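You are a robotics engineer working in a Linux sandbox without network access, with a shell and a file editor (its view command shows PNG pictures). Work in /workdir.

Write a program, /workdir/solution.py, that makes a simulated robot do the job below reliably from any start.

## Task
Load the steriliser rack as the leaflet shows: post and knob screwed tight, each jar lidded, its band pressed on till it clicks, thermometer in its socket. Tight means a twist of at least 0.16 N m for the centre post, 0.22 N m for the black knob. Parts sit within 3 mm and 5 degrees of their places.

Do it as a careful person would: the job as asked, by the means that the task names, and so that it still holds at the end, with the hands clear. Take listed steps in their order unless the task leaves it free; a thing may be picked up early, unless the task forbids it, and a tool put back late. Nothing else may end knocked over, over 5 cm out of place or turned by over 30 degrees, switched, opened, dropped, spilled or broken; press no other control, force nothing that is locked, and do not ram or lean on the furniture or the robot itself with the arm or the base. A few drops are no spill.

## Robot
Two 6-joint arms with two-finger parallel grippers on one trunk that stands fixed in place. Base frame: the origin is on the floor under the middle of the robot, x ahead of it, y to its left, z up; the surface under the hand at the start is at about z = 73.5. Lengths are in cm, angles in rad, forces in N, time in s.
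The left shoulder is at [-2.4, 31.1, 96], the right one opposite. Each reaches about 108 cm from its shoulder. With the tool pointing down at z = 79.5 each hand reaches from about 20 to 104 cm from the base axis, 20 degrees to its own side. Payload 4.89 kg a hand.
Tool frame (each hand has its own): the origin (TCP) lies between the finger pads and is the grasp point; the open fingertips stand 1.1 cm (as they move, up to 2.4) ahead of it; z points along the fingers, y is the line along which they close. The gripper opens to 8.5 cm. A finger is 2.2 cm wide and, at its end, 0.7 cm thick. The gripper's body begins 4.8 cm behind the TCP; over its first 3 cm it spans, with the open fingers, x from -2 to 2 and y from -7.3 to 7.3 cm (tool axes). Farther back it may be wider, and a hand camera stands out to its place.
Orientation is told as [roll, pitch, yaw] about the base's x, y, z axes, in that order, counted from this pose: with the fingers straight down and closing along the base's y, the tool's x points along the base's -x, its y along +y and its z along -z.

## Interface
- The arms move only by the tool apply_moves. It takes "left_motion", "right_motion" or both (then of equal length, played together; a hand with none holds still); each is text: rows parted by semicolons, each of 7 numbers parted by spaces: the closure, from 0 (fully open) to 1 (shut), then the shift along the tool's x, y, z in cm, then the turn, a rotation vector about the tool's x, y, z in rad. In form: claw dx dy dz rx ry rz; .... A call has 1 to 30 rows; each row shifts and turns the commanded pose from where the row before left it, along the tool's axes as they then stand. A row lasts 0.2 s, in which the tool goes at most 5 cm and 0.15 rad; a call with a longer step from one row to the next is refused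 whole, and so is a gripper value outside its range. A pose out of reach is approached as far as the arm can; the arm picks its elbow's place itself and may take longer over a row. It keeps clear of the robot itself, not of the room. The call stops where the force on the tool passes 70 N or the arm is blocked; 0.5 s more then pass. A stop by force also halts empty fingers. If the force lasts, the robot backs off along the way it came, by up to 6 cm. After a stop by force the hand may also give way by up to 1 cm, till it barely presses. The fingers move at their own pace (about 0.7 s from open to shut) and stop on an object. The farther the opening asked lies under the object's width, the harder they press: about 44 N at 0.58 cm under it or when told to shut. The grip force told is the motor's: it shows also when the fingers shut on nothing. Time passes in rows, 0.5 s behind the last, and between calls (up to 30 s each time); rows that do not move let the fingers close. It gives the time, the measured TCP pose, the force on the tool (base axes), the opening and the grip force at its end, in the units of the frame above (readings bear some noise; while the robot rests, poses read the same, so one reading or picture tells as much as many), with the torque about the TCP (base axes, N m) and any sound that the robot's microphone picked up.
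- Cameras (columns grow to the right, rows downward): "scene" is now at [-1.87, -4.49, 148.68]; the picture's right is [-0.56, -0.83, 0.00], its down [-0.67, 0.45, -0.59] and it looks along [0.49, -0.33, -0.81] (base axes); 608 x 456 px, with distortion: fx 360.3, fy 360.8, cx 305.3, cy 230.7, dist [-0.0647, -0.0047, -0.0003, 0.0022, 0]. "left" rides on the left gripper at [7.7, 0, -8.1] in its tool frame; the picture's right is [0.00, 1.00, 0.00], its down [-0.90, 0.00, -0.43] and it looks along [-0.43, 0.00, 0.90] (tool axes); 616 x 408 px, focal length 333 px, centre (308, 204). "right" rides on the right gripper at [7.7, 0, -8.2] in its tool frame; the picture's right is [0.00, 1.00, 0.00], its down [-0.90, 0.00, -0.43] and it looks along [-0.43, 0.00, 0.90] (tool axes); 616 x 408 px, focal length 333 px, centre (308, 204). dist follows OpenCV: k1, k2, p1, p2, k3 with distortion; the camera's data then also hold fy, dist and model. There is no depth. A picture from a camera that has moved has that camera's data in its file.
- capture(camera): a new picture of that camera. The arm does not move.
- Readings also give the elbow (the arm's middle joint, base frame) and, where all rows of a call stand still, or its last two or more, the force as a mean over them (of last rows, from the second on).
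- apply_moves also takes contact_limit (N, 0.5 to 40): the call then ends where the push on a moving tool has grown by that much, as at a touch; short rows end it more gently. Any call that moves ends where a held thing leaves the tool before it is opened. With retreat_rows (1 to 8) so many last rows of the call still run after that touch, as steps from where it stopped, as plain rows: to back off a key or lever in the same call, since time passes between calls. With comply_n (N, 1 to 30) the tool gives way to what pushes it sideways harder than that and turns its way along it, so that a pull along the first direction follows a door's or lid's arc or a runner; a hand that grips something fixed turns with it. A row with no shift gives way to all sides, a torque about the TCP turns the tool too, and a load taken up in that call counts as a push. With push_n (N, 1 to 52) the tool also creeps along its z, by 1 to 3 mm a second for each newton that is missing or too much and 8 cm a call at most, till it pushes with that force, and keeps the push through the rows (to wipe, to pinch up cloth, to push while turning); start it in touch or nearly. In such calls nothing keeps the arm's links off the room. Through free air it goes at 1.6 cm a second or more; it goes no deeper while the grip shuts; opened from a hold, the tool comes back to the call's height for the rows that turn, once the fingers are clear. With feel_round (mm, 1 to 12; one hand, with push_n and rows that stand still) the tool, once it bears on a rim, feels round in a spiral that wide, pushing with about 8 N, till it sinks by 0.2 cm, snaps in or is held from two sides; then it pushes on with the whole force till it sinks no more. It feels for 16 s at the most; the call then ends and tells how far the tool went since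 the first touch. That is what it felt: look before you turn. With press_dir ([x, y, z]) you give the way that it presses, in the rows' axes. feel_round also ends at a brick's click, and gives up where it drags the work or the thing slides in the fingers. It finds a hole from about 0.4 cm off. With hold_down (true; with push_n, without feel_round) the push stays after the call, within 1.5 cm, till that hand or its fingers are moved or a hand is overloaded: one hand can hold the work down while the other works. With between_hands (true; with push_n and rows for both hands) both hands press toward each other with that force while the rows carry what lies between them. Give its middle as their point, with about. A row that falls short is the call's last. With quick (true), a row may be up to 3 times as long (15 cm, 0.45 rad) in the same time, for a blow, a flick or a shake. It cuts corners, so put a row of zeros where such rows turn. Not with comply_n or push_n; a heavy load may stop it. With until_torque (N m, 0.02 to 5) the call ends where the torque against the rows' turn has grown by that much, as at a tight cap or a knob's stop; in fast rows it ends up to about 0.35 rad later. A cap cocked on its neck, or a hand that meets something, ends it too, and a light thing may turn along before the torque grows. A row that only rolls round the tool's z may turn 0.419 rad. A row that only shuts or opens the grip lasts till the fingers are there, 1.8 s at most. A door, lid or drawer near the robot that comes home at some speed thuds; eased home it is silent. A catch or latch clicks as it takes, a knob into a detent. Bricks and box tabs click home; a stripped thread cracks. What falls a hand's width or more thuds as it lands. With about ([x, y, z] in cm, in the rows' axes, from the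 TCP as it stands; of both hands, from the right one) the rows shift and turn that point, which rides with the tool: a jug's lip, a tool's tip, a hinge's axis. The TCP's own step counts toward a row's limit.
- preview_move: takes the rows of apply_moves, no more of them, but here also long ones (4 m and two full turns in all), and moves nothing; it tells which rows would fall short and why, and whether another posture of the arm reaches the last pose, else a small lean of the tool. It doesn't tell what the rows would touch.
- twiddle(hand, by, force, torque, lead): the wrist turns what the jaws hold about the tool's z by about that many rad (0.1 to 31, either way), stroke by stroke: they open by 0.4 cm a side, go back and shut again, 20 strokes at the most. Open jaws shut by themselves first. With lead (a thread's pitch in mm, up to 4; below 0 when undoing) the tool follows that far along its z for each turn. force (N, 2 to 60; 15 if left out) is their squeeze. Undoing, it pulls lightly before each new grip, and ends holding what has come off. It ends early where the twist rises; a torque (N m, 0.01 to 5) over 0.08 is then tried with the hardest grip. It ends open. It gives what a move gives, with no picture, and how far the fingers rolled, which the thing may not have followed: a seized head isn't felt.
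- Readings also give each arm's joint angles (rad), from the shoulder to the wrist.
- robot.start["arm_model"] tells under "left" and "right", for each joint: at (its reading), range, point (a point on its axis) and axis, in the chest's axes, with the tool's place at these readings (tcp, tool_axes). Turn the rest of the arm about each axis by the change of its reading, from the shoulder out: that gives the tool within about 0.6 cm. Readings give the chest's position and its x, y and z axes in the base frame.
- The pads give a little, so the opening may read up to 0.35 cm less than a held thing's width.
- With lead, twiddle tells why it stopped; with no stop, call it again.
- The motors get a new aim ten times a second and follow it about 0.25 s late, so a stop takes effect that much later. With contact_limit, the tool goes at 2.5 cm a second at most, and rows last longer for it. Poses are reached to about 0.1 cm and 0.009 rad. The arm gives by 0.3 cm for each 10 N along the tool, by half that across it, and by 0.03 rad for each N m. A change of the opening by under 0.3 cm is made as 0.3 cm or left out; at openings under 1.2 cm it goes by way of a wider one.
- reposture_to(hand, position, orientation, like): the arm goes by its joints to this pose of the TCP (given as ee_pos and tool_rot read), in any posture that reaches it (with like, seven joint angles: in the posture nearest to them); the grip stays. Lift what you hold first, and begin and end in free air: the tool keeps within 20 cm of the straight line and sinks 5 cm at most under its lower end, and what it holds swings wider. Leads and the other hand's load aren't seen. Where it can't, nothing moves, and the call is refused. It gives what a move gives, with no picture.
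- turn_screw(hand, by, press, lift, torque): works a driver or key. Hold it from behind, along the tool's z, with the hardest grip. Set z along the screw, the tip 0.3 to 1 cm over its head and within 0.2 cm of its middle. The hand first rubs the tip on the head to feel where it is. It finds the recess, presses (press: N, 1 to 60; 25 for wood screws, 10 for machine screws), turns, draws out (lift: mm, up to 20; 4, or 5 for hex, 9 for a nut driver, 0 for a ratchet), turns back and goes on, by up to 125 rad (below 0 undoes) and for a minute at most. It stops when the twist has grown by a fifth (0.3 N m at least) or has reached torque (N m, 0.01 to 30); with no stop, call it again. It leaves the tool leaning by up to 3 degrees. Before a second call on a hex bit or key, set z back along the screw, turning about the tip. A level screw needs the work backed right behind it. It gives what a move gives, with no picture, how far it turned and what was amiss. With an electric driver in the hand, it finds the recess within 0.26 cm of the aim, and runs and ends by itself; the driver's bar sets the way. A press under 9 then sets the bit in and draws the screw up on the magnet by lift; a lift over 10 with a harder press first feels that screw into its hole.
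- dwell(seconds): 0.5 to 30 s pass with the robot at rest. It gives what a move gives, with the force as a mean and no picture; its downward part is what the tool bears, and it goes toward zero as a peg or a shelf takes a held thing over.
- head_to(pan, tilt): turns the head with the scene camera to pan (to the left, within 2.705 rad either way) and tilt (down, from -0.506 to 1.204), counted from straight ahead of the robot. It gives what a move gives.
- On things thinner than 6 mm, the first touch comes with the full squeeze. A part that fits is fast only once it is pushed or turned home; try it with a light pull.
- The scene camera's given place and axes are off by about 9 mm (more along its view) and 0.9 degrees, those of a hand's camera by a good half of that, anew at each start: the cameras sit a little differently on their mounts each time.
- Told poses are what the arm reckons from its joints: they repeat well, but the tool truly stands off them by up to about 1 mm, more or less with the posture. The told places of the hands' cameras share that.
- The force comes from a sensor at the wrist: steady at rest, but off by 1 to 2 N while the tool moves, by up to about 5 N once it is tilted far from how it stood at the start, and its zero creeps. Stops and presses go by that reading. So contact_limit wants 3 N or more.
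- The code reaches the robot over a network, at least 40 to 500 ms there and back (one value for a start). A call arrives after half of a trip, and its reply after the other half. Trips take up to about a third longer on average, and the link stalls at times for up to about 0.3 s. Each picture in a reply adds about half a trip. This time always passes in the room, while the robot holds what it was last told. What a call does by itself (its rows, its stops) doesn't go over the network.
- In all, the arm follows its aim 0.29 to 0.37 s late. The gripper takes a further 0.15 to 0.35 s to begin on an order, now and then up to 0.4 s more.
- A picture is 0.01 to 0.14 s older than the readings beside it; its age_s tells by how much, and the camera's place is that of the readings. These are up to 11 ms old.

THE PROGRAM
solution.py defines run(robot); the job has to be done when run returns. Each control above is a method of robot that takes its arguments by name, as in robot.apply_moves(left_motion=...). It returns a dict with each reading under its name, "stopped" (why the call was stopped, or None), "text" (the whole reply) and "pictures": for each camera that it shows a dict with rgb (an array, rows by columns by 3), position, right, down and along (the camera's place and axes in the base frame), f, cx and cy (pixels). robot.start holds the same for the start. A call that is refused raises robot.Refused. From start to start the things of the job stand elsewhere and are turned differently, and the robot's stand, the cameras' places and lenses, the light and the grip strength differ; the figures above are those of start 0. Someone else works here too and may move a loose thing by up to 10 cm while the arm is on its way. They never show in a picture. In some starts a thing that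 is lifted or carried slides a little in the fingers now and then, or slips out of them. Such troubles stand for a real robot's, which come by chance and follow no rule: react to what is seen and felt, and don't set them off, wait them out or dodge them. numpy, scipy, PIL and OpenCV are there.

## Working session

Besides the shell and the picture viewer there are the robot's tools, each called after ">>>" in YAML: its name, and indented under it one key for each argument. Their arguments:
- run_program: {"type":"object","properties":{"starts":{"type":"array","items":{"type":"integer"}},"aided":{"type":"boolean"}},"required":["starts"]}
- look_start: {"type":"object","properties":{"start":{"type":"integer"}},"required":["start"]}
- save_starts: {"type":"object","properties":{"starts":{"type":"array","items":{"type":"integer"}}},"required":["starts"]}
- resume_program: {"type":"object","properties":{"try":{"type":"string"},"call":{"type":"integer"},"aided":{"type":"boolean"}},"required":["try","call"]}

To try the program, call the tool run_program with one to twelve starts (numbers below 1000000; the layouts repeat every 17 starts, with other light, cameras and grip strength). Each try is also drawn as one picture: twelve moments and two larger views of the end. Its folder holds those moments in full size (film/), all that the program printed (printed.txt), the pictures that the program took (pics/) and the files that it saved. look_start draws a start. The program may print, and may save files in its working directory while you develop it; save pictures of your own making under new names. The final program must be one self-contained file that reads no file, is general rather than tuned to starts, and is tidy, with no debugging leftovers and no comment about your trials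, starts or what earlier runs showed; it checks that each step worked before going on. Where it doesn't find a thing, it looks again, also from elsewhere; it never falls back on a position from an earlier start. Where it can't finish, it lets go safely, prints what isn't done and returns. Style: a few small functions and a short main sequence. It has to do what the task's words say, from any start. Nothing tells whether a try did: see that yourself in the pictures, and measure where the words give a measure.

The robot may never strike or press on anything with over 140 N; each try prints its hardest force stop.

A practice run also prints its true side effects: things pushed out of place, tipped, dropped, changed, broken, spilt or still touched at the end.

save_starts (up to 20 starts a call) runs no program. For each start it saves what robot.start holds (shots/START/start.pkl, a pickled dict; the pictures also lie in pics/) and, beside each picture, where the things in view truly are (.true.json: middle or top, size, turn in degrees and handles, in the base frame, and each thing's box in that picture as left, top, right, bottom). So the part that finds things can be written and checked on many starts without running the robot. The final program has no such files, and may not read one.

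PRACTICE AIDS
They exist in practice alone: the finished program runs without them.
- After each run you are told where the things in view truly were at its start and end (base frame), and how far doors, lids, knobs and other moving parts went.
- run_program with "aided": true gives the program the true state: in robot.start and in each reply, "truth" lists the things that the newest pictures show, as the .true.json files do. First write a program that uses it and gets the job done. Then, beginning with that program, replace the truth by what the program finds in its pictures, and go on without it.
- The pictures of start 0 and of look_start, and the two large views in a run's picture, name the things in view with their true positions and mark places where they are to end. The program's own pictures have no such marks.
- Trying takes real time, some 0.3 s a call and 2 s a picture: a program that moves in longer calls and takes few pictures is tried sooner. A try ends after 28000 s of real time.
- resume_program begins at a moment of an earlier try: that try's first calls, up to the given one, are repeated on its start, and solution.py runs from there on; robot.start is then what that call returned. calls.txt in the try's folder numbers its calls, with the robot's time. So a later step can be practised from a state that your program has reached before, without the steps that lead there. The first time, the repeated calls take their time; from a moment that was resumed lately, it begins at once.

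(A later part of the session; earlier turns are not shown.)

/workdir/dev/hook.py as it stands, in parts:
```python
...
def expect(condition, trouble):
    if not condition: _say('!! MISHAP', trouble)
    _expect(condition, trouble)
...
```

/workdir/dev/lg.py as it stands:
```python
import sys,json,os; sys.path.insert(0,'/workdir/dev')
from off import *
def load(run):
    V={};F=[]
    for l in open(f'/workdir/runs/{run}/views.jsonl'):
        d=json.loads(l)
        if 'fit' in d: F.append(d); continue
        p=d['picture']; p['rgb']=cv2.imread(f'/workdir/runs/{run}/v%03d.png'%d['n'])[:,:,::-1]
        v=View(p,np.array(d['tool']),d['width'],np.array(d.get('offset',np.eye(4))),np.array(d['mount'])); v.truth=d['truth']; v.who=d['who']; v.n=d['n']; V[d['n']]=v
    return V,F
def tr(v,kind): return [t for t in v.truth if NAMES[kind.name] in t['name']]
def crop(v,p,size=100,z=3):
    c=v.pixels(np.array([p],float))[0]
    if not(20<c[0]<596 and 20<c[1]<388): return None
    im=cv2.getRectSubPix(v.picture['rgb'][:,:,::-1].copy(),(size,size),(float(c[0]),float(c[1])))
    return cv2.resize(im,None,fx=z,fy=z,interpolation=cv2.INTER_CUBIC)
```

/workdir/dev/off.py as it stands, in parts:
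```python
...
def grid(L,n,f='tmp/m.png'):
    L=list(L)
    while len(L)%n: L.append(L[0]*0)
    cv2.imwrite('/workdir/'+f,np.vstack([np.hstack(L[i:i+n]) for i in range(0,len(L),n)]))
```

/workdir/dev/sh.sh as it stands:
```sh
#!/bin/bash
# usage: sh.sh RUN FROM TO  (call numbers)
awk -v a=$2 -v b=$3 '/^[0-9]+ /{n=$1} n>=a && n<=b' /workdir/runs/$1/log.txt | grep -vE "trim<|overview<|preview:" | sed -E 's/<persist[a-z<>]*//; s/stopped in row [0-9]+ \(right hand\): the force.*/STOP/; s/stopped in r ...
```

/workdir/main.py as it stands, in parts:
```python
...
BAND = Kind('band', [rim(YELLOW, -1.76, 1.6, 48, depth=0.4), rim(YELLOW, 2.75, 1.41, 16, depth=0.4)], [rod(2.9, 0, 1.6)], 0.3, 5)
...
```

>>> run_program:
  starts: [1,6,7,9,14,16]
  aided: true

```text
start 1: the program ran to its end; ended at 3075 s after 1313 calls; force stops 0; side effects: none; picture: runs/020_start1/film.png
truly, at the start (base frame, cm): steriliser rack middle [67.9, -44.9, 76.3], turned 178.0 degrees; jar of cherries middle [52.1, -29.5, 77.2], turned -171.0 degrees; jar of cherries middle [40.6, -23.6, 77.2], turned 53.0 degrees; jar of cherries middle [52.6, -13.1, 77.2], turned -36.0 degrees; jar of cherries middle [42.7, -9.0, 77.2], turned -50.0 degrees; jar of cherries middle [65.2, -29.0, 77.2], turned -98.0 degrees; glass lid middle [72.4, -93.2, 75.0], turned -95.0 degrees; glass lid middle [64.2, -79.9, 75.0], turned -39.0 degrees; glass lid middle [43.0, -93.0, 75.0], turned 127.0 degrees; glass lid middle [43.0, -76.9, 75.0], turned 24.0 degrees; glass lid middle [52.9, -82.4, 75.0], turned 2.0 degrees; blue hold-down star middle [70.0, -12.1, 74.8], turned -54.0 degrees; dial thermometer middle [56.5, -74.1, 74.6], turned 57.0 degrees; brass band middle [37.1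, -56.1, 74.3], turned -165.0 degrees; brass band middle [62.4, -61.1, 74.3], turned 96.0 degrees; brass band middle [49.0, -39.1, 74.3], turned 177.0 degrees
truly, at the end (base frame, cm): steriliser rack middle [67.9, -44.9, 76.3], turned 177.0 degrees; jar of cherries middle [72.1, -39.7, 78.4], turned 98.0 degrees; jar of cherries middle [67.5, -51.6, 78.4], turned 117.0 degrees; jar of cherries middle [64.2, -39.3, 78.4], turned -60.0 degrees; jar of cherries middle [74.1, -47.2, 78.4], turned -13.0 degrees; jar of cherries middle [61.4, -46.6, 78.4], turned -41.0 degrees; glass lid middle [72.2, -39.7, 83.0], turned -45.0 degrees; glass lid middle [61.4, -46.7, 83.0], turned -12.0 degrees; glass lid middle [64.2, -39.3, 83.0], turned 100.0 degrees; glass lid middle [74.1, -47.2, 83.0], turned 66.0 degrees; glass lid middle [67.5, -51.6, 83.0], turned 6.0 degrees; blue hold-down star middle [68.4, -45.2, 84.5], turned -113.0 degrees; dial thermometer middle [68.4, -35.8, 81.4], turned 11.0 degrees; centre post middle [67.9, -44.9, 80.9], turned -65.0 degrees; brass band middle [72.1, -39.7, 82.4], turned -63.0 degrees; brass band middle [61.4, -46.6, 82.4], turned 71.0 degrees
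tipping post it is not where it was
post fallen seen: []
post: it is not to be seen
post: it slipped
tipping jar the fingers met something
jar fallen seen: ['[43.7 -5.7]']
lid fallen seen: ['[43.8 -14.9]']
lid: the fingers missed it
band fallen seen: ['[42.7 -29.9]']
band: it slipped
band: the fingers missed it
band: it slipped
band: the fingers missed it
band: it slipped
The rack is loaded.
calls 1313 real 3548 s

start 6: the program ran to its end; ended at 2055 s after 1008 calls; force stops 0; side effects: none; picture: runs/020_start6/film.png
truly, at the start (base frame, cm): steriliser rack middle [58.6, -46.0, 76.3], turned -90.0 degrees; jar of cherries middle [41.9, -33.6, 77.2], turned -147.0 degrees; jar of cherries middle [43.0, -23.7, 77.2], turned -52.0 degrees; jar of cherries middle [47.5, -10.7, 77.2], turned 157.0 degrees; jar of cherries middle [36.8, -2.5, 77.2], turned 36.0 degrees; jar of cherries middle [67.4, -28.8, 77.2], turned 12.0 degrees; glass lid middle [51.3, -93.5, 75.0], turned -178.0 degrees; glass lid middle [50.9, -82.9, 75.0], turned -80.0 degrees; glass lid middle [58.7, -85.8, 75.0], turned 90.0 degrees; glass lid middle [53.0, -101.1, 75.0], turned -79.0 degrees; blue hold-down star middle [64.7, -12.1, 74.8], turned -52.0 degrees; dial thermometer middle [44.6, -58.5, 74.6], turned -31.0 degrees; centre post middle [69.3, -72.3, 80.9], turned -89.0 degrees; brass band middle [46.2, -74.4, 74.3], turned 108.0 degrees; brass band middle [64.1, -62.4, 74.3], turned 62.0 degrees; brass band middle [57.0, -74.1, 74.3], turned -132.0 degrees
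truly, at the end (base frame, cm): steriliser rack middle [58.6, -46.0, 76.3], turned -91.0 degrees; jar of cherries middle [60.6, -52.3, 78.4], turned 145.0 degrees; jar of cherries middle [53.1, -49.7, 78.4], turned 172.0 degrees; jar of cherries middle [60.7, -39.8, 78.4], turned 46.0 degrees; jar of cherries middle [53.4, -42.0, 78.4], turned -11.0 degrees; jar of cherries middle [65.2, -46.1, 78.4], turned -27.0 degrees; glass lid middle [65.3, -46.2, 83.0], turned -135.0 degrees; glass lid middle [60.6, -52.3, 83.0], turned -59.0 degrees; glass lid middle [53.4, -42.0, 83.0], turned 127.0 degrees; glass lid middle [60.7, -39.8, 83.0], turned 0.0 degrees; glass lid middle [53.1, -49.7, 83.0], turned 124.0 degrees; blue hold-down star middle [64.7, -12.1, 74.8], turned -52.0 degrees; dial thermometer middle [44.6, -58.5, 74.6], turned -31.0 degrees; centre post middle [58.6, -46.0, 80.9], turned -60.0 degrees; brass band middle [53.4, -42.0, 82.4], turned 129.0 degrees; brass band middle [53.1, -49.7, 82.4], turned -157.0 degrees
tipping post it is not where it was
post fallen seen: []
jar fallen seen: ['[36.2 -2.5]']
lid fallen seen: ['[38.8 -25.3]']
lid: it slipped
lid: it slipped
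band fallen seen: []
band: it is not to be seen
band: the fingers missed it
band: it is not to be seen
band: it is not to be seen
band: it slipped
band: it is not to be seen
Not done: the band is not in its place.
calls 1008 real 2285 s

start 7: the program ran to its end; ended at 1785 s after 944 calls; force stops 0; side effects: none; picture: runs/020_start7/film.png
truly, at the start (base frame, cm): steriliser rack middle [53.8, -40.8, 76.3], turned -89.0 degrees; jar of cherries middle [51.5, -24.5, 77.2], turned 123.0 degrees; jar of cherries middle [34.1, -5.4, 77.2], turned -125.0 degrees; jar of cherries middle [44.4, -3.0, 77.2], turned -76.0 degrees; jar of cherries middle [28.9, 5.4, 77.2], turned -61.0 degrees; jar of cherries middle [36.2, -22.1, 77.2], turned -110.0 degrees; glass lid middle [34.3, -42.6, 75.0], turned 13.0 degrees; glass lid middle [28.6, -66.4, 75.0], turned 94.0 degrees; glass lid middle [46.2, -82.7, 75.0], turned 65.0 degrees; glass lid middle [39.7, -64.6, 75.0], turned 35.0 degrees; glass lid middle [47.3, -93.5, 75.0], turned -124.0 degrees; blue hold-down star middle [60.0, -7.1, 74.8], turned -54.0 degrees; dial thermometer middle [36.0, -59.7, 74.6], turned -7.0 degrees; centre post middle [56.9, -68.3, 80.9], turned -103.0 degrees; brass band middle [28.7, -77.1, 74.3], turned -101.0 degrees; brass band middle [47.9, -59.5, 74.3], turned 8.0 degrees
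truly, at the end (base frame, cm): steriliser rack middle [53.8, -40.8, 76.3], turned -89.0 degrees; jar of cherries middle [48.6, -44.8, 78.4], turned 64.0 degrees; jar of cherries middle [55.9, -47.1, 78.4], turned 100.0 degrees; jar of cherries middle [60.5, -40.7, 78.4], turned -143.0 degrees; jar of cherries middle [55.8, -34.6, 78.4], turned 165.0 degrees; jar of cherries middle [48.5, -37.0, 78.4], turned -125.0 degrees; glass lid middle [55.9, -47.1, 83.0], turned 21.0 degrees; glass lid middle [48.5, -37.0, 83.0], turned 124.0 degrees; glass lid middle [55.9, -34.6, 83.0], turned 148.0 degrees; glass lid middle [48.5, -44.7, 83.0], turned 13.0 degrees; glass lid middle [60.6, -40.8, 83.0], turned -143.0 degrees; blue hold-down star middle [60.0, -7.1, 74.8], turned -54.0 degrees; centre post middle [53.8, -40.8, 80.9], turned -71.0 degrees; brass band middle [48.5, -37.0, 82.4], turned -64.0 degrees; brass band middle [48.6, -44.8, 82.4], turned 83.0 degrees; brass band middle [55.8, -34.6, 82.4], turned 71.0 degrees
tipping post there is no room to lay it down
post fallen seen: []
tipping jar there is no way to take it
jar fallen seen: ['[30.6 -33.0]']
jar: the fingers met something
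jar: it is not to be seen
lid fallen seen: ['[34.0 -21.3]']
band fallen seen: []
band: it is not to be seen
band: it is not to be seen
band: it is not to be seen
band: it is not to be seen
band: it is not to be seen
band: it is not to be seen
Not done: the band is not in its place.
calls 944 real 2118 s

start 9: the program ran to its end; ended at 2585 s after 1066 calls; force stops 0; side effects: none; picture: runs/020_start9/film.png
truly, at the start (base frame, cm): steriliser rack middle [63.6, -46.0, 76.3], turned -90.0 degrees; jar of cherries middle [46.9, -12.8, 77.2], turned -100.0 degrees; jar of cherries middle [55.6, -17.8, 77.2], turned -103.0 degrees; jar of cherries middle [61.4, -29.3, 77.2], turned -138.0 degrees; jar of cherries middle [41.1, 6.8, 77.2], turned -150.0 degrees; jar of cherries middle [72.7, -29.9, 77.2], turned 174.0 degrees; glass lid middle [44.2, -33.9, 75.0], turned -149.0 degrees; glass lid middle [45.6, -43.8, 75.0], turned 91.0 degrees; glass lid middle [61.1, -62.8, 75.0], turned -36.0 degrees; glass lid middle [47.6, -94.5, 75.0], turned 36.0 degrees; glass lid middle [59.1, -94.4, 75.0], turned 161.0 degrees; blue hold-down star middle [70.0, -12.1, 74.8], turned -54.0 degrees; dial thermometer middle [77.7, -51.7, 74.6], turned 151.0 degrees; centre post middle [72.0, -71.4, 80.9], turned -99.0 degrees; brass band middle [73.1, -62.6, 74.3], turned -138.0 degrees; brass band middle [56.1, -71.8, 74.3], turned -169.0 degrees
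truly, at the end (base frame, cm): steriliser rack middle [63.6, -46.0, 76.3], turned -90.0 degrees; jar of cherries middle [65.8, -39.7, 78.4], turned 154.0 degrees; jar of cherries middle [58.3, -42.1, 78.4], turned -118.0 degrees; jar of cherries middle [65.5, -52.3, 78.4], turned 178.0 degrees; jar of cherries middle [58.3, -49.8, 78.4], turned 67.0 degrees; jar of cherries middle [70.2, -46.0, 78.4], turned 136.0 degrees; glass lid middle [65.8, -39.7, 83.0], turned -112.0 degrees; glass lid middle [70.2, -46.0, 83.0], turned 98.0 degrees; glass lid middle [65.6, -52.3, 83.0], turned -28.0 degrees; glass lid middle [58.3, -49.9, 83.0], turned -175.0 degrees; glass lid middle [58.3, -42.1, 83.0], turned -162.0 degrees; blue hold-down star middle [64.3, -46.0, 84.5], turned -91.0 degrees; dial thermometer middle [54.5, -45.8, 81.4], turned -16.0 degrees; centre post middle [63.6, -46.0, 80.9], turned -111.0 degrees; brass band middle [65.5, -52.3, 82.4], turned 41.0 degrees; brass band middle [70.2, -46.0, 82.4], turned -121.0 degrees
post fallen seen: ['[42.4 -80.8]']
jar fallen seen: ['[46.8 -12.6]']
lid fallen seen: ['[43.7 -85.8]']
band fallen seen: ['[42.6 -80.9]']
band: it slipped
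The rack is loaded.
calls 1066 real 2919 s

start 14: the program ran to its end; ended at 2756 s after 1256 calls; force stops 0; side effects: none; picture: runs/020_start14/film.png
truly, at the start (base frame, cm): steriliser rack middle [53.6, -46.0, 76.3], turned -90.0 degrees; jar of cherries middle [35.3, -51.1, 77.2], turned -116.0 degrees; jar of cherries middle [34.0, -12.1, 77.2], turned -113.0 degrees; jar of cherries middle [34.8, -40.3, 77.2], turned 72.0 degrees; jar of cherries middle [49.0, 6.6, 77.2], turned 78.0 degrees; jar of cherries middle [56.3, -28.5, 77.2], turned 15.0 degrees; glass lid middle [36.3, -62.3, 75.0], turned -72.0 degrees; glass lid middle [41.3, -70.4, 75.0], turned -111.0 degrees; glass lid middle [44.5, -83.6, 75.0], turned 104.0 degrees; glass lid middle [63.7, -91.5, 75.0], turned -94.0 degrees; glass lid middle [54.4, -94.5, 75.0], turned -65.0 degrees; blue hold-down star middle [55.0, -10.3, 74.8], turned -176.0 degrees; dial thermometer middle [58.6, -63.7, 74.6], turned 168.0 degrees; centre post middle [63.4, -69.6, 80.9], turned -87.0 degrees; brass band middle [49.9, -62.0, 74.3], turned -138.0 degrees; brass band middle [53.7, -71.6, 74.3], turned -82.0 degrees
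truly, at the end (base frame, cm): steriliser rack middle [53.6, -46.0, 76.3], turned -90.0 degrees; jar of cherries middle [55.7, -39.7, 78.4], turned -152.0 degrees; jar of cherries middle [60.3, -46.0, 78.4], turned 180.0 degrees; jar of cherries middle [55.7, -52.2, 78.4], turned 20.0 degrees; jar of cherries middle [48.3, -42.1, 78.4], turned 39.0 degrees; jar of cherries middle [48.3, -49.9, 78.4], turned -112.0 degrees; glass lid middle [60.3, -46.0, 83.0], turned -53.0 degrees; glass lid middle [48.3, -49.9, 83.0], turned -66.0 degrees; glass lid middle [55.8, -39.8, 83.0], turned -174.0 degrees; glass lid middle [48.4, -42.1, 83.0], turned -64.0 degrees; glass lid middle [55.7, -52.2, 83.0], turned -40.0 degrees; blue hold-down star middle [55.0, -10.3, 74.8], turned -176.0 degrees; dial thermometer middle [58.6, -63.7, 74.6], turned 168.0 degrees; centre post middle [53.6, -46.0, 80.9], turned -67.0 degrees; brass band middle [48.3, -49.9, 82.4], turned 153.0 degrees; brass band middle [48.3, -42.1, 82.4], turned -52.0 degrees
tipping post it is not where it was
post fallen seen: []
tipping jar the fingers met something
jar fallen seen: ['[39.3 -26.6]']
lid fallen seen: ['[34.1 -24.8]']
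lid: the fingers missed it
lid: the fingers missed it
band fallen seen: ['[32.6 -25.9]']
band: the fingers missed it
band: the fingers missed it
band: it is not to be seen
band: the fingers missed it
band: the fingers missed it
band: the fingers missed it
band: the fingers missed it
band: the fingers missed it
Not done: the band is not in its place.
calls 1256 real 2924 s

start 16: the program ran to its end; ended at 2651 s after 1153 calls; force stops 0; side effects: none; picture: runs/020_start16/film.png
truly, at the start (base frame, cm): steriliser rack middle [53.6, -51.0, 76.3], turned -90.0 degrees; jar of cherries middle [45.1, -32.1, 77.2], turned -94.0 degrees; jar of cherries middle [36.1, -28.2, 77.2], turned -19.0 degrees; jar of cherries middle [31.4, -43.0, 77.2], turned -113.0 degrees; jar of cherries middle [41.0, -1.8, 77.2], turned -96.0 degrees; jar of cherries middle [55.2, -28.8, 77.2], turned -61.0 degrees; glass lid middle [36.9, -53.9, 75.0], turned -149.0 degrees; glass lid middle [48.7, -96.4, 75.0], turned -105.0 degrees; glass lid middle [44.0, -69.6, 75.0], turned -11.0 degrees; glass lid middle [61.5, -94.4, 75.0], turned 111.0 degrees; glass lid middle [50.5, -105.7, 75.0], turned 55.0 degrees; blue hold-down star middle [55.2, -11.5, 74.8], turned 87.0 degrees; dial thermometer middle [60.1, -97.0, 75.4], turned -1.0 degrees; centre post middle [63.7, -75.7, 80.9], turned -82.0 degrees; brass band middle [54.0, -67.3, 74.3], turned -48.0 degrees; brass band middle [53.9, -76.2, 74.3], turned -90.0 degrees
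truly, at the end (base frame, cm): steriliser rack middle [53.6, -51.0, 76.3], turned -90.0 degrees; jar of cherries middle [48.3, -47.2, 78.4], turned -87.0 degrees; jar of cherries middle [55.7, -44.8, 78.4], turned -102.0 degrees; jar of cherries middle [48.2, -55.0, 78.4], turned -173.0 degrees; jar of cherries middle [55.7, -57.3, 78.4], turned 107.0 degrees; jar of cherries middle [60.3, -51.0, 78.4], turned -98.0 degrees; glass lid middle [55.7, -57.3, 83.0], turned -141.0 degrees; glass lid middle [48.3, -55.0, 83.0], turned -53.0 degrees; glass lid middle [60.3, -51.1, 83.0], turned 19.0 degrees; glass lid middle [55.7, -44.9, 83.0], turned 168.0 degrees; blue hold-down star middle [53.2, -50.7, 84.5], turned 54.0 degrees; dial thermometer middle [44.3, -50.9, 81.4], turned 167.0 degrees; centre post middle [53.6, -51.0, 80.9], turned -66.0 degrees; brass band middle [48.2, -55.0, 82.4], turned -78.0 degrees; brass band middle [55.7, -57.3, 82.4], turned 33.0 degrees; brass band middle [55.7, -44.8, 82.4], turned 15.0 degrees
tipping post it is not where it was
post fallen seen: []
jar fallen seen: []
jar: it is not to be seen
lid fallen seen: ['[33.6 -11.3]']
band fallen seen: ['[38.5 -91.1]']
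band: the fingers missed it
band: the fingers missed it
band: the fingers missed it
The rack is loaded.
calls 1153 real 3061 s
```

```bash
cd /workdir; for r in 1 6 7 9 14 16; do echo "== $r"; awk '/^[0-9]+ /{n=$1} /MISHAP|TIPPED/{print n, $0}' runs/020_start$r/log.txt | sed 's/!! MISHAP//; s/   / /' | cut -c1-48 | tr '\n' ';'; echo; done
```

```text
== 1
48  it is not where it was;70  it is not to be seen;115  it slipped;207  the fingers met something;413  TIPPED lid [42.50 -14.97] -0.0 1.9;472  the fingers missed it;683  TIPPED band [42.50 -29.97] 0.79999999999999;744  it slipped;811  the fingers missed it;876  it slipped;958  the fingers missed it;1093  it slipped;
== 6
49  it is not where it was;146  TIPPED jar [36.67 -2.42] 2.056499735997746 ;346  TIPPED lid [37.50 -25.88] -0.0 1.9;427  it slipped;529  it slipped;639  TIPPED band [37.50 -5.88] -0.0 3.1415926535;786  it is not to be seen;851  the fingers missed it;876  it is not to be seen;899  it is not to be seen;958  it slipped;983  it is not to be seen;
== 7
144  there is no way to take it;223  the fingers met something;334  it is not to be seen;444  TIPPED lid [32.50 -20.82] -0.0 1.9;653  TIPPED band [32.50 -0.82] -0.0 3.1415926535;803  it is not to be seen;824  it is not to be seen;849  it is not to be seen;872  it is not to be seen;894  it is not to be seen;919  it is not to be seen;
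== 9
77  TIPPED post [42.50 -80.96] -0.41672514010722;221  TIPPED jar [46.95 -12.74] 2.463381644733656;415  TIPPED lid [42.50 -85.92] -0.0 1.9;632  TIPPED band [42.50 -80.92] -0.0 3.141592653;693  it slipped;
== 14
47  it is not where it was;136  the fingers met something;331  TIPPED lid [32.50 -25.96] -0.0 1.9;386  the fingers missed it;534  the fingers missed it;651  TIPPED band [32.50 -25.96] -0.0 3.141592653;713  the fingers missed it;775  the fingers missed it;920  it is not to be seen;979  the fingers missed it;1036  the fingers missed it;1100  the fingers missed it;1166  the fingers missed it;1229  the fingers missed it;
== 16
48  it is not where it was;145  TIPPED jar [41.10 -1.83] -1.708287078942343;252  it is not to be seen;395  TIPPED lid [32.50 -11.08] -0.0 1.9;621  TIPPED band [38.50 -91.07] -0.0 3.141592653;681  the fingers missed it;743  the fingers missed it;805  the fingers missed it;
```

```bash
cd /workdir && echo s14; dev/sh.sh 020_start14 676 716 200 | cut -c1-190; echo s1; dev/sh.sh 020_start1 722 748 190
```

```text
s14
   fit band <genexpr><measure<<genexpr><relocate<ins v681 [32.53 -25.85 75.10] lean 180.0 moved [-0.04 0.02 0.00] score 0.48 err [-17.37 36.15 0.00] tilt 0
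   fit band <genexpr><measure<<genexpr><relocate<ins v681 [32.82 -25.43 73.50] moved [0.25 0.44 0.00] score 0.25 err [-17.08 36.57 0.00] tilt 0
   choose ('band', 'cost 0.00 gap 12.88', '[32.53 -25.85 75.74]', 'yaw 0.13', 'sin pitch 0.00', 0.8, 0.7)
683 open<take<move_free<stand_up  [50.82 -25.89 104.72] [0.00 0.44 0.00] F [1 -1 -0] w 6.8 0
684 move<take<move_free<stand_up  [32.54 -25.75 92.00] [0.00 0.00 0.13] F [0 -1 1] w 6.8 0
685 feel<take<move_free<stand_up cl8 [32.48 -25.93 82.78] [0.00 0.00 0.13] F [0 -1 0] w 6.8 0
   fit band <genexpr><measure<<genexpr><relocate<tak v686 [32.48 -25.86 75.10] lean 180.0 moved [-0.05 -0.01 0.00] score 0.56 err [-0.02 -0.06 0.00] tilt 180
   fit band <genexpr><measure<<genexpr><relocate<tak v686 [32.81 -25.44 73.50] moved [0.29 0.41 0.00] score 0.19 err [0.31 0.36 0.00] tilt 180
690 feel<take<move_free<stand_up cl8 [32.49 -25.90 75.66] [-0.00 0.00 0.14] F [1 -1 1] w 6.8 0
692 open<take<move_free<stand_up  [32.50 -25.88 75.78] [-0.00 0.00 0.14] F [-0 -1 1] w 5.76 40
693 take<move_free<stand_up<fetch  [32.45 -25.89 79.83] [-0.00 0.00 0.14] F [0 -1 0] w 5.76 40
697 move<bring<lay_free<move_free  [32.50 -25.90 91.69] [-0.00 -0.00 0.13] F [1 -1 0] w 5.76 40
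698 feel<lay_free<move_free<stand_up cl5 [32.51 -25.93 77.33] [-0.00 -0.00 0.13] F [0 -1 0] w 5.76 41
699 feel<lay_free<move_free<stand_up cl4 [32.49 -25.94 75.78] [-0.00 0.00 0.13] F [0 -1 1] w 5.76 40 STOP
700 open<release<lay_free<move_free  [32.48 -25.94 75.78] [-0.00 0.00 0.13] F [0 -1 1] w 7.04 0
701 move<withdraw<lay_free<move_free  [32.54 -25.92 82.80] [-0.00 0.01 0.13] F [1 -1 0] w 7.04 0
   choose ('band', 'cost 0.49 gap 5.91', '[34.60 -25.96 75.80]', 'yaw -0.00', 'sin pitch 0.81', 0.8, 0.9)
703 open<take<stand_up<fetch  [32.54 -25.91 82.79] [-0.00 0.01 0.13] F [1 -1 0] w 7.04 0
704 move<take<stand_up<fetch  [34.67 -26.04 91.96] [0.00 0.95 0.01] F [3 -2 -1] w 7.04 0
705 feel<take<stand_up<fetch cl8 [34.50 -25.96 82.77] [0.00 0.95 -0.00] F [3 -2 -1] w 7.04 0
709 feel<take<stand_up<fetch cl8 [34.54 -25.94 75.78] [0.00 0.95 -0.00] F [2 -2 -1] w 7.04 0
712 open<take<stand_up<fetch  [34.62 -25.95 75.76] [0.00 0.96 0.01] F [2 -2 -1] w 3.92 0  the held thing left the tool; the commanded 
713 holds<take<stand_up<fetch  [34.63 -25.95 75.76] [0.00 0.96 0.01] F [2 -2 -1] w 4.88 0
!! MISHAP the fingers missed it
714 holds<let_go  [34.63 -25.95 75.76] [0.00 0.96 0.01] F [2 -3 -1] w 4.88 0
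715 open<release<let_go  [34.63 -25.95 75.76] [0.00 0.96 0.01] F [2 -2 -1] w 6.16 0
716 move<withdraw<let_go  [34.59 -25.96 82.78] [0.00 0.96 0.00] F [3 -2 -1] w 6.16 0
s1
722 open<take<move_free<stand_up  [42.52 -29.99 75.74] [0.00 0.00 0.00] F [1 1 -0] w 5.68 43
723 take<move_free<stand_up<fetch  [42.49 -29.98 79.71] [0.00 0.00 0.00] F [0 0 -1] w 5.68 43
728 move<bring<lay_free<move_free  [42.50 -29.86 91.74] [-0.00 0.00 0.01] F [1 1 -0] w 5.68 43
729 feel<lay_free<move_free<stand_up cl5 [42.51 -30.00 77.21] [0.00 -0.00 0.01] F [1 1 0] w 5.68 43
730 feel<lay_free<move_free<stand_up cl4 [42.43 -30.01 75.74] [-0.00 -0.00 0.01] F [1 1 0] w 5.68 43 STOP
731 open<release<lay_free<move_free  [42.43 -30.01 75.74] [-0.00 -0.00 0.01] F [1 1 1] w 6.97 0
732 move<withdraw<lay_free<move_free  [42.51 -30.08 82.75] [0.00 -0.00 0.01] F [1 1 -0] w 6.97 0
   choose ('band', 'cost 0.50 gap 11.97', '[43.96 -28.47 75.80]', 'yaw 0.80', 'sin pitch 0.81', 0.8, 0.9)
734 open<take<stand_up<fetch  [42.51 -30.08 82.75] [-0.00 -0.00 0.01] F [1 1 -0] w 6.97 0
735 move<take<stand_up<fetch  [43.98 -28.44 91.92] [0.01 0.95 0.80] F [-1 0 -0] w 6.97 0
736 feel<take<stand_up<fetch cl8 [43.94 -28.49 82.86] [-0.00 0.95 0.80] F [-1 0 0] w 6.97 0
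738 feel<take<stand_up<fetch cl8 [44.05 -28.45 75.73] [-0.00 0.95 0.79] F [-0 0 0] w 6.97 0
742 open<take<stand_up<fetch  [44.11 -28.42 75.93] [0.00 0.95 0.79] F [-1 0 4] w 5.2 20
743 take<stand_up<fetch<put  [44.01 -28.48 79.70] [0.00 0.95 0.79] F [-1 -0 -0] w 4.83 0  the held thing left the tool; the commanded 
744 holds<take<stand_up<fetch  [44.01 -28.48 79.72] [0.00 0.95 0.79] F [-1 0 -1] w 4.83 0
!! MISHAP it slipped
745 holds<let_go  [44.01 -28.48 79.72] [0.00 0.95 0.79] F [-1 0 -1] w 4.83 0
746 open<release<let_go  [44.01 -28.48 79.72] [0.00 0.95 0.79] F [-1 0 -1] w 6.12 0
747 move<withdraw<let_go  [43.98 -28.47 86.72] [0.00 0.95 0.79] F [-0 1 -0] w 6.12 0
```

```bash
cd /workdir && f() { dev/sh.sh $1 $2 $3 260 | sed -E 's/<genexpr>|measure<|relocate<|<<//g; s/<stand_up[a-z<]*//' | grep -vE "^[0-9]+ (move|holds|open<release|open<take.* 0$)" | cut -c1-170; }; echo s1; f 020_start1 436 473; echo s6; f 020_start6 395 428; echo s14;  f 020_start14 365 387
```

```text
s1
   fit lid <<ins v445 [42.93 -14.95 76.08] lean 138.7 moved [-0.06 0.03 0.00] score 0.55 err [0.36 -0.01 -0.18] tilt 136
   fit lid <<ins v445 [43.44 -14.54 73.50] moved [-0.34 0.35 0.00] score 0.30 err [-0.16 0.36 -0.05] tilt 136
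   choose ('lid', 'cost 0.01 gap 36.49', '[43.33 -14.94 77.07]', 'yaw 0.03', 'sin pitch 0.00', 0.6, 0.7)
449 feel<take<move_free cl8 [43.35 -14.93 84.07] [0.00 0.00 0.03] F [1 1 1] w 6.12 0
   fit lid <<tak v450 [42.90 -14.95 76.08] lean 138.7 moved [-0.03 0.00 0.00] score 0.63 err [0.32 -0.02 -0.18] tilt 136
   fit lid <<tak v450 [43.53 -14.99 73.50] moved [-0.19 -0.07 0.00] score 0.34 err [-0.07 -0.09 -0.05] tilt 136
452 feel<take<move_free cl8 [43.36 -14.96 76.98] [-0.00 -0.00 0.02] F [1 1 0] w 6.12 0
454 open<take<move_free  [43.29 -14.90 77.09] [0.00 0.00 0.02] F [1 1 0] w 4.88 43
455 take<move_free  [43.23 -14.90 81.10] [0.00 0.00 0.02] F [1 1 -0] w 4.88 43
460 feel<lay_free<move_free cl5 [42.05 -14.98 78.98] [0.01 -0.00 -0.00] F [1 1 0] w 4.88 42
461 feel<lay_free<move_free cl4 [42.10 -14.99 77.24] [0.00 0.01 0.00] F [1 1 0] w 4.88 43
   choose ('lid', 'cost 0.49 gap 11.53', '[43.12 -14.97 76.69]', 'yaw -0.00', 'sin pitch 0.81', 0.6, 0.9)
467 feel<take cl8 [43.10 -14.99 83.67] [-0.00 0.95 -0.01] F [-0 1 1] w 6.16 0
468 feel<take cl8 [43.19 -14.99 76.70] [0.01 0.95 0.01] F [-1 1 1] w 6.16 0
472 open<take  [43.10 -15.01 76.71] [-0.01 0.95 0.00] F [-0 1 1] w 4.21 42
!! MISHAP the fingers missed it
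s6
395 feel<lay_free<move_free cl5 [37.09 -25.96 78.95] [0.00 0.00 -0.01] F [0 -0 -1] w 4.87 40
396 feel<lay_free<move_free cl4 [36.96 -25.82 77.05] [0.00 0.00 -0.01] F [-6 -1 13] w 4.87 40
   choose ('lid', 'cost 0.49 gap 8.13', '[38.12 -25.88 76.69]', 'yaw -0.00', 'sin pitch 0.81', 0.6, 0.9)
402 feel<take cl8 [38.12 -25.83 83.70] [-0.00 0.95 -0.01] F [-2 -2 -3] w 6.17 0
403 feel<take cl8 [38.14 -25.85 76.70] [-0.00 0.95 -0.01] F [-2 -2 -4] w 6.17 0
404 open<take  [38.15 -25.85 76.68] [-0.00 0.95 -0.01] F [-2 -2 -3] w 4.87 40
405 take  [38.10 -25.85 80.72] [-0.00 0.95 -0.01] F [-2 -2 -4] w 4.87 40
411 feel<lay_free cl5 [37.55 -27.01 78.24] [0.01 -0.62 1.60] F [-1 -0 -2] w 4.87 40
412 feel<lay_free cl4 [37.50 -27.10 76.66] [0.00 -0.62 1.59] F [-1 -0 -1] w 4.87 40 STOP
   choose ('lid', 'cost 0.20 gap 3.86', '[51.37 -93.44 77.50]', 'yaw -1.05', 'sin pitch 0.00', 2.3, 0.72)
418 feel<take<fetch<put cl8 [51.39 -93.40 84.50] [-0.01 -0.00 -1.05] F [-0 -0 -1] w 3.07 0
   fit lid <<tak v419 [51.33 -93.45 73.50] moved [-0.04 -0.01 0.00] score 0.80 err [0.03 0.05 0.05] tilt 0
423 feel<take<fetch<put cl8 [51.41 -93.37 77.46] [0.00 0.00 -1.05] F [-0 -0 -0] w 3.07 0
425 open<take<fetch<put  [51.35 -93.46 77.46] [0.00 0.00 -1.05] F [0 -0 -1] w 1.8 41
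426 take<fetch<put  [51.32 -93.40 80.94] [0.00 -0.00 -1.05] F [-0 -1 -1] w 1.05 0  the held thing left the tool; the commanded 
!! MISHAP it slipped
s14
365 feel<take<move_free cl8 [33.72 -24.55 84.13] [-0.01 0.00 -0.76] F [0 0 1] w 6.12 0
   fit lid <<tak v366 [33.45 -24.29 76.08] lean 138.7 moved [-0.07 0.02 0.00] score 0.58 err [0.28 -0.21 -0.18] tilt 136
   fit lid <<tak v366 [33.86 -24.78 73.50] moved [-0.23 0.08 0.00] score 0.32 err [-0.04 0.02 -0.05] tilt 136
368 feel<take<move_free cl8 [33.74 -24.55 77.09] [0.00 0.00 -0.77] F [0 0 1] w 6.12 0
369 open<take<move_free  [33.73 -24.55 77.10] [0.00 0.00 -0.78] F [0 0 1] w 4.88 38
370 take<move_free  [33.67 -24.54 81.05] [0.00 0.00 -0.78] F [0 0 -0] w 4.88 37
375 feel<lay_free<move_free cl5 [32.17 -25.99 79.05] [0.01 0.00 -0.01] F [0 0 1] w 4.88 38
376 feel<lay_free<move_free cl4 [32.00 -26.00 77.13] [0.00 0.01 0.00] F [1 0 1] w 4.88 38
   choose ('lid', 'cost 0.49 gap 8.11', '[33.12 -25.96 76.69]', 'yaw -0.00', 'sin pitch 0.81', 0.6, 0.9)
382 feel<take cl8 [33.14 -26.01 83.72] [0.00 0.95 -0.00] F [3 -2 -1] w 6.16 0
383 feel<take cl8 [33.09 -25.97 76.74] [-0.01 0.95 -0.01] F [2 -1 -1] w 6.16 0
385 open<take  [33.11 -25.99 76.69] [0.01 0.95 0.01] F [2 -2 -0] w 4.16 3
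!! MISHAP the fingers missed it
```

```bash
cd /workdir && python - <<'E'
import sys; sys.path.insert(0,'dev')
from lg import *
L=[]
for run,p,a in [('020_start6',(37.5,-5.9,74.3),639),('020_start7',(32.5,-0.8,74.3),653)]:
    V,F=load(run)
    C=[(n,crop(v,p,140,1)) for n,v in V.items() if a<=n and 'overview' in v.who]
    C=[(n,c) for n,c in C if c is not None][:9]
    for n,c in C: cv2.putText(c,str(n),(2,12),0,.4,(255,255,255))
    L+= [c for n,c in C]+[np.zeros((140,140,3),np.uint8)]*(9-len(C))
    print({(tuple(t['centre']),t['tilt']) for n,v in V.items() if n>a for t in tr(v,BAND) if t['centre'][2]<80})
grid(L,9)
E
dev/sh.sh 020_start7 625 653 150 | grep -E "lay_free|open<take"
```

```text
{((57.0, -74.1, 74.3), 0), ((46.2, -74.4, 74.3), 0), ((64.1, -62.4, 74.3), 0)}
{((47.9, -59.5, 74.3), 0), ((31.3, -86.0, 74.3), 0), ((61.6, -91.7, 74.3), 0), ((28.7, -77.1, 74.3), 0)}
628 open<take<_tip<job  [47.74 10.41 75.97] [0.00 -0.62 0.65] F [-0 0 -2] w 5.56 25
633 move<bring<lay_free<_tip  [34.16 -0.92 93.49] [0.00 0.95 0.00] F [2 -0 2] w 5.56 25
634 feel<lay_free<_tip<job cl5 [34.22 -0.73 79.13] [0.00 0.95 0.00] F [2 0 2] w 5.56 24
635 feel<lay_free<_tip<job cl4 [34.18 -0.71 77.49] [0.00 0.95 0.00] F [2 0 3] w 5.53 23 STOP
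636 open<release<lay_free<_tip  [34.12 -0.83 77.49] [0.00 0.95 0.00] F [2 0 3] w 6.83 0
637 move<withdraw<lay_free<_tip  [34.12 -0.86 84.54] [0.00 0.95 0.00] F [2 -0 1] w 6.83 0
639 open<take<_tip<job  [34.13 -0.85 84.51] [0.00 0.95 0.00] F [2 0 2] w 6.83 0
644 open<take<_tip<job  [31.90 -0.83 77.27] [-0.00 -0.62 0.00] F [-0 2 -3] w 5.71 40
649 move<bring<lay_free<_tip  [33.12 -0.31 90.93] [0.01 0.94 0.66] F [2 2 2] w 5.71 40
650 feel<lay_free<_tip<job cl5 [33.25 -0.25 76.35] [0.00 0.94 0.66] F [2 2 2] w 5.71 40
651 feel<lay_free<_tip<job cl4 [33.26 -0.25 75.53] [0.00 0.95 0.66] F [2 2 3] w 5.71 41 STOP
652 open<release<lay_free<_tip  [33.26 -0.25 75.53] [-0.00 0.95 0.66] F [2 2 3] w 6.96 0
653 move<withdraw<lay_free<_tip  [33.22 -0.27 82.49] [-0.00 0.95 0.66] F [2 2 2] w 6.96 0
```

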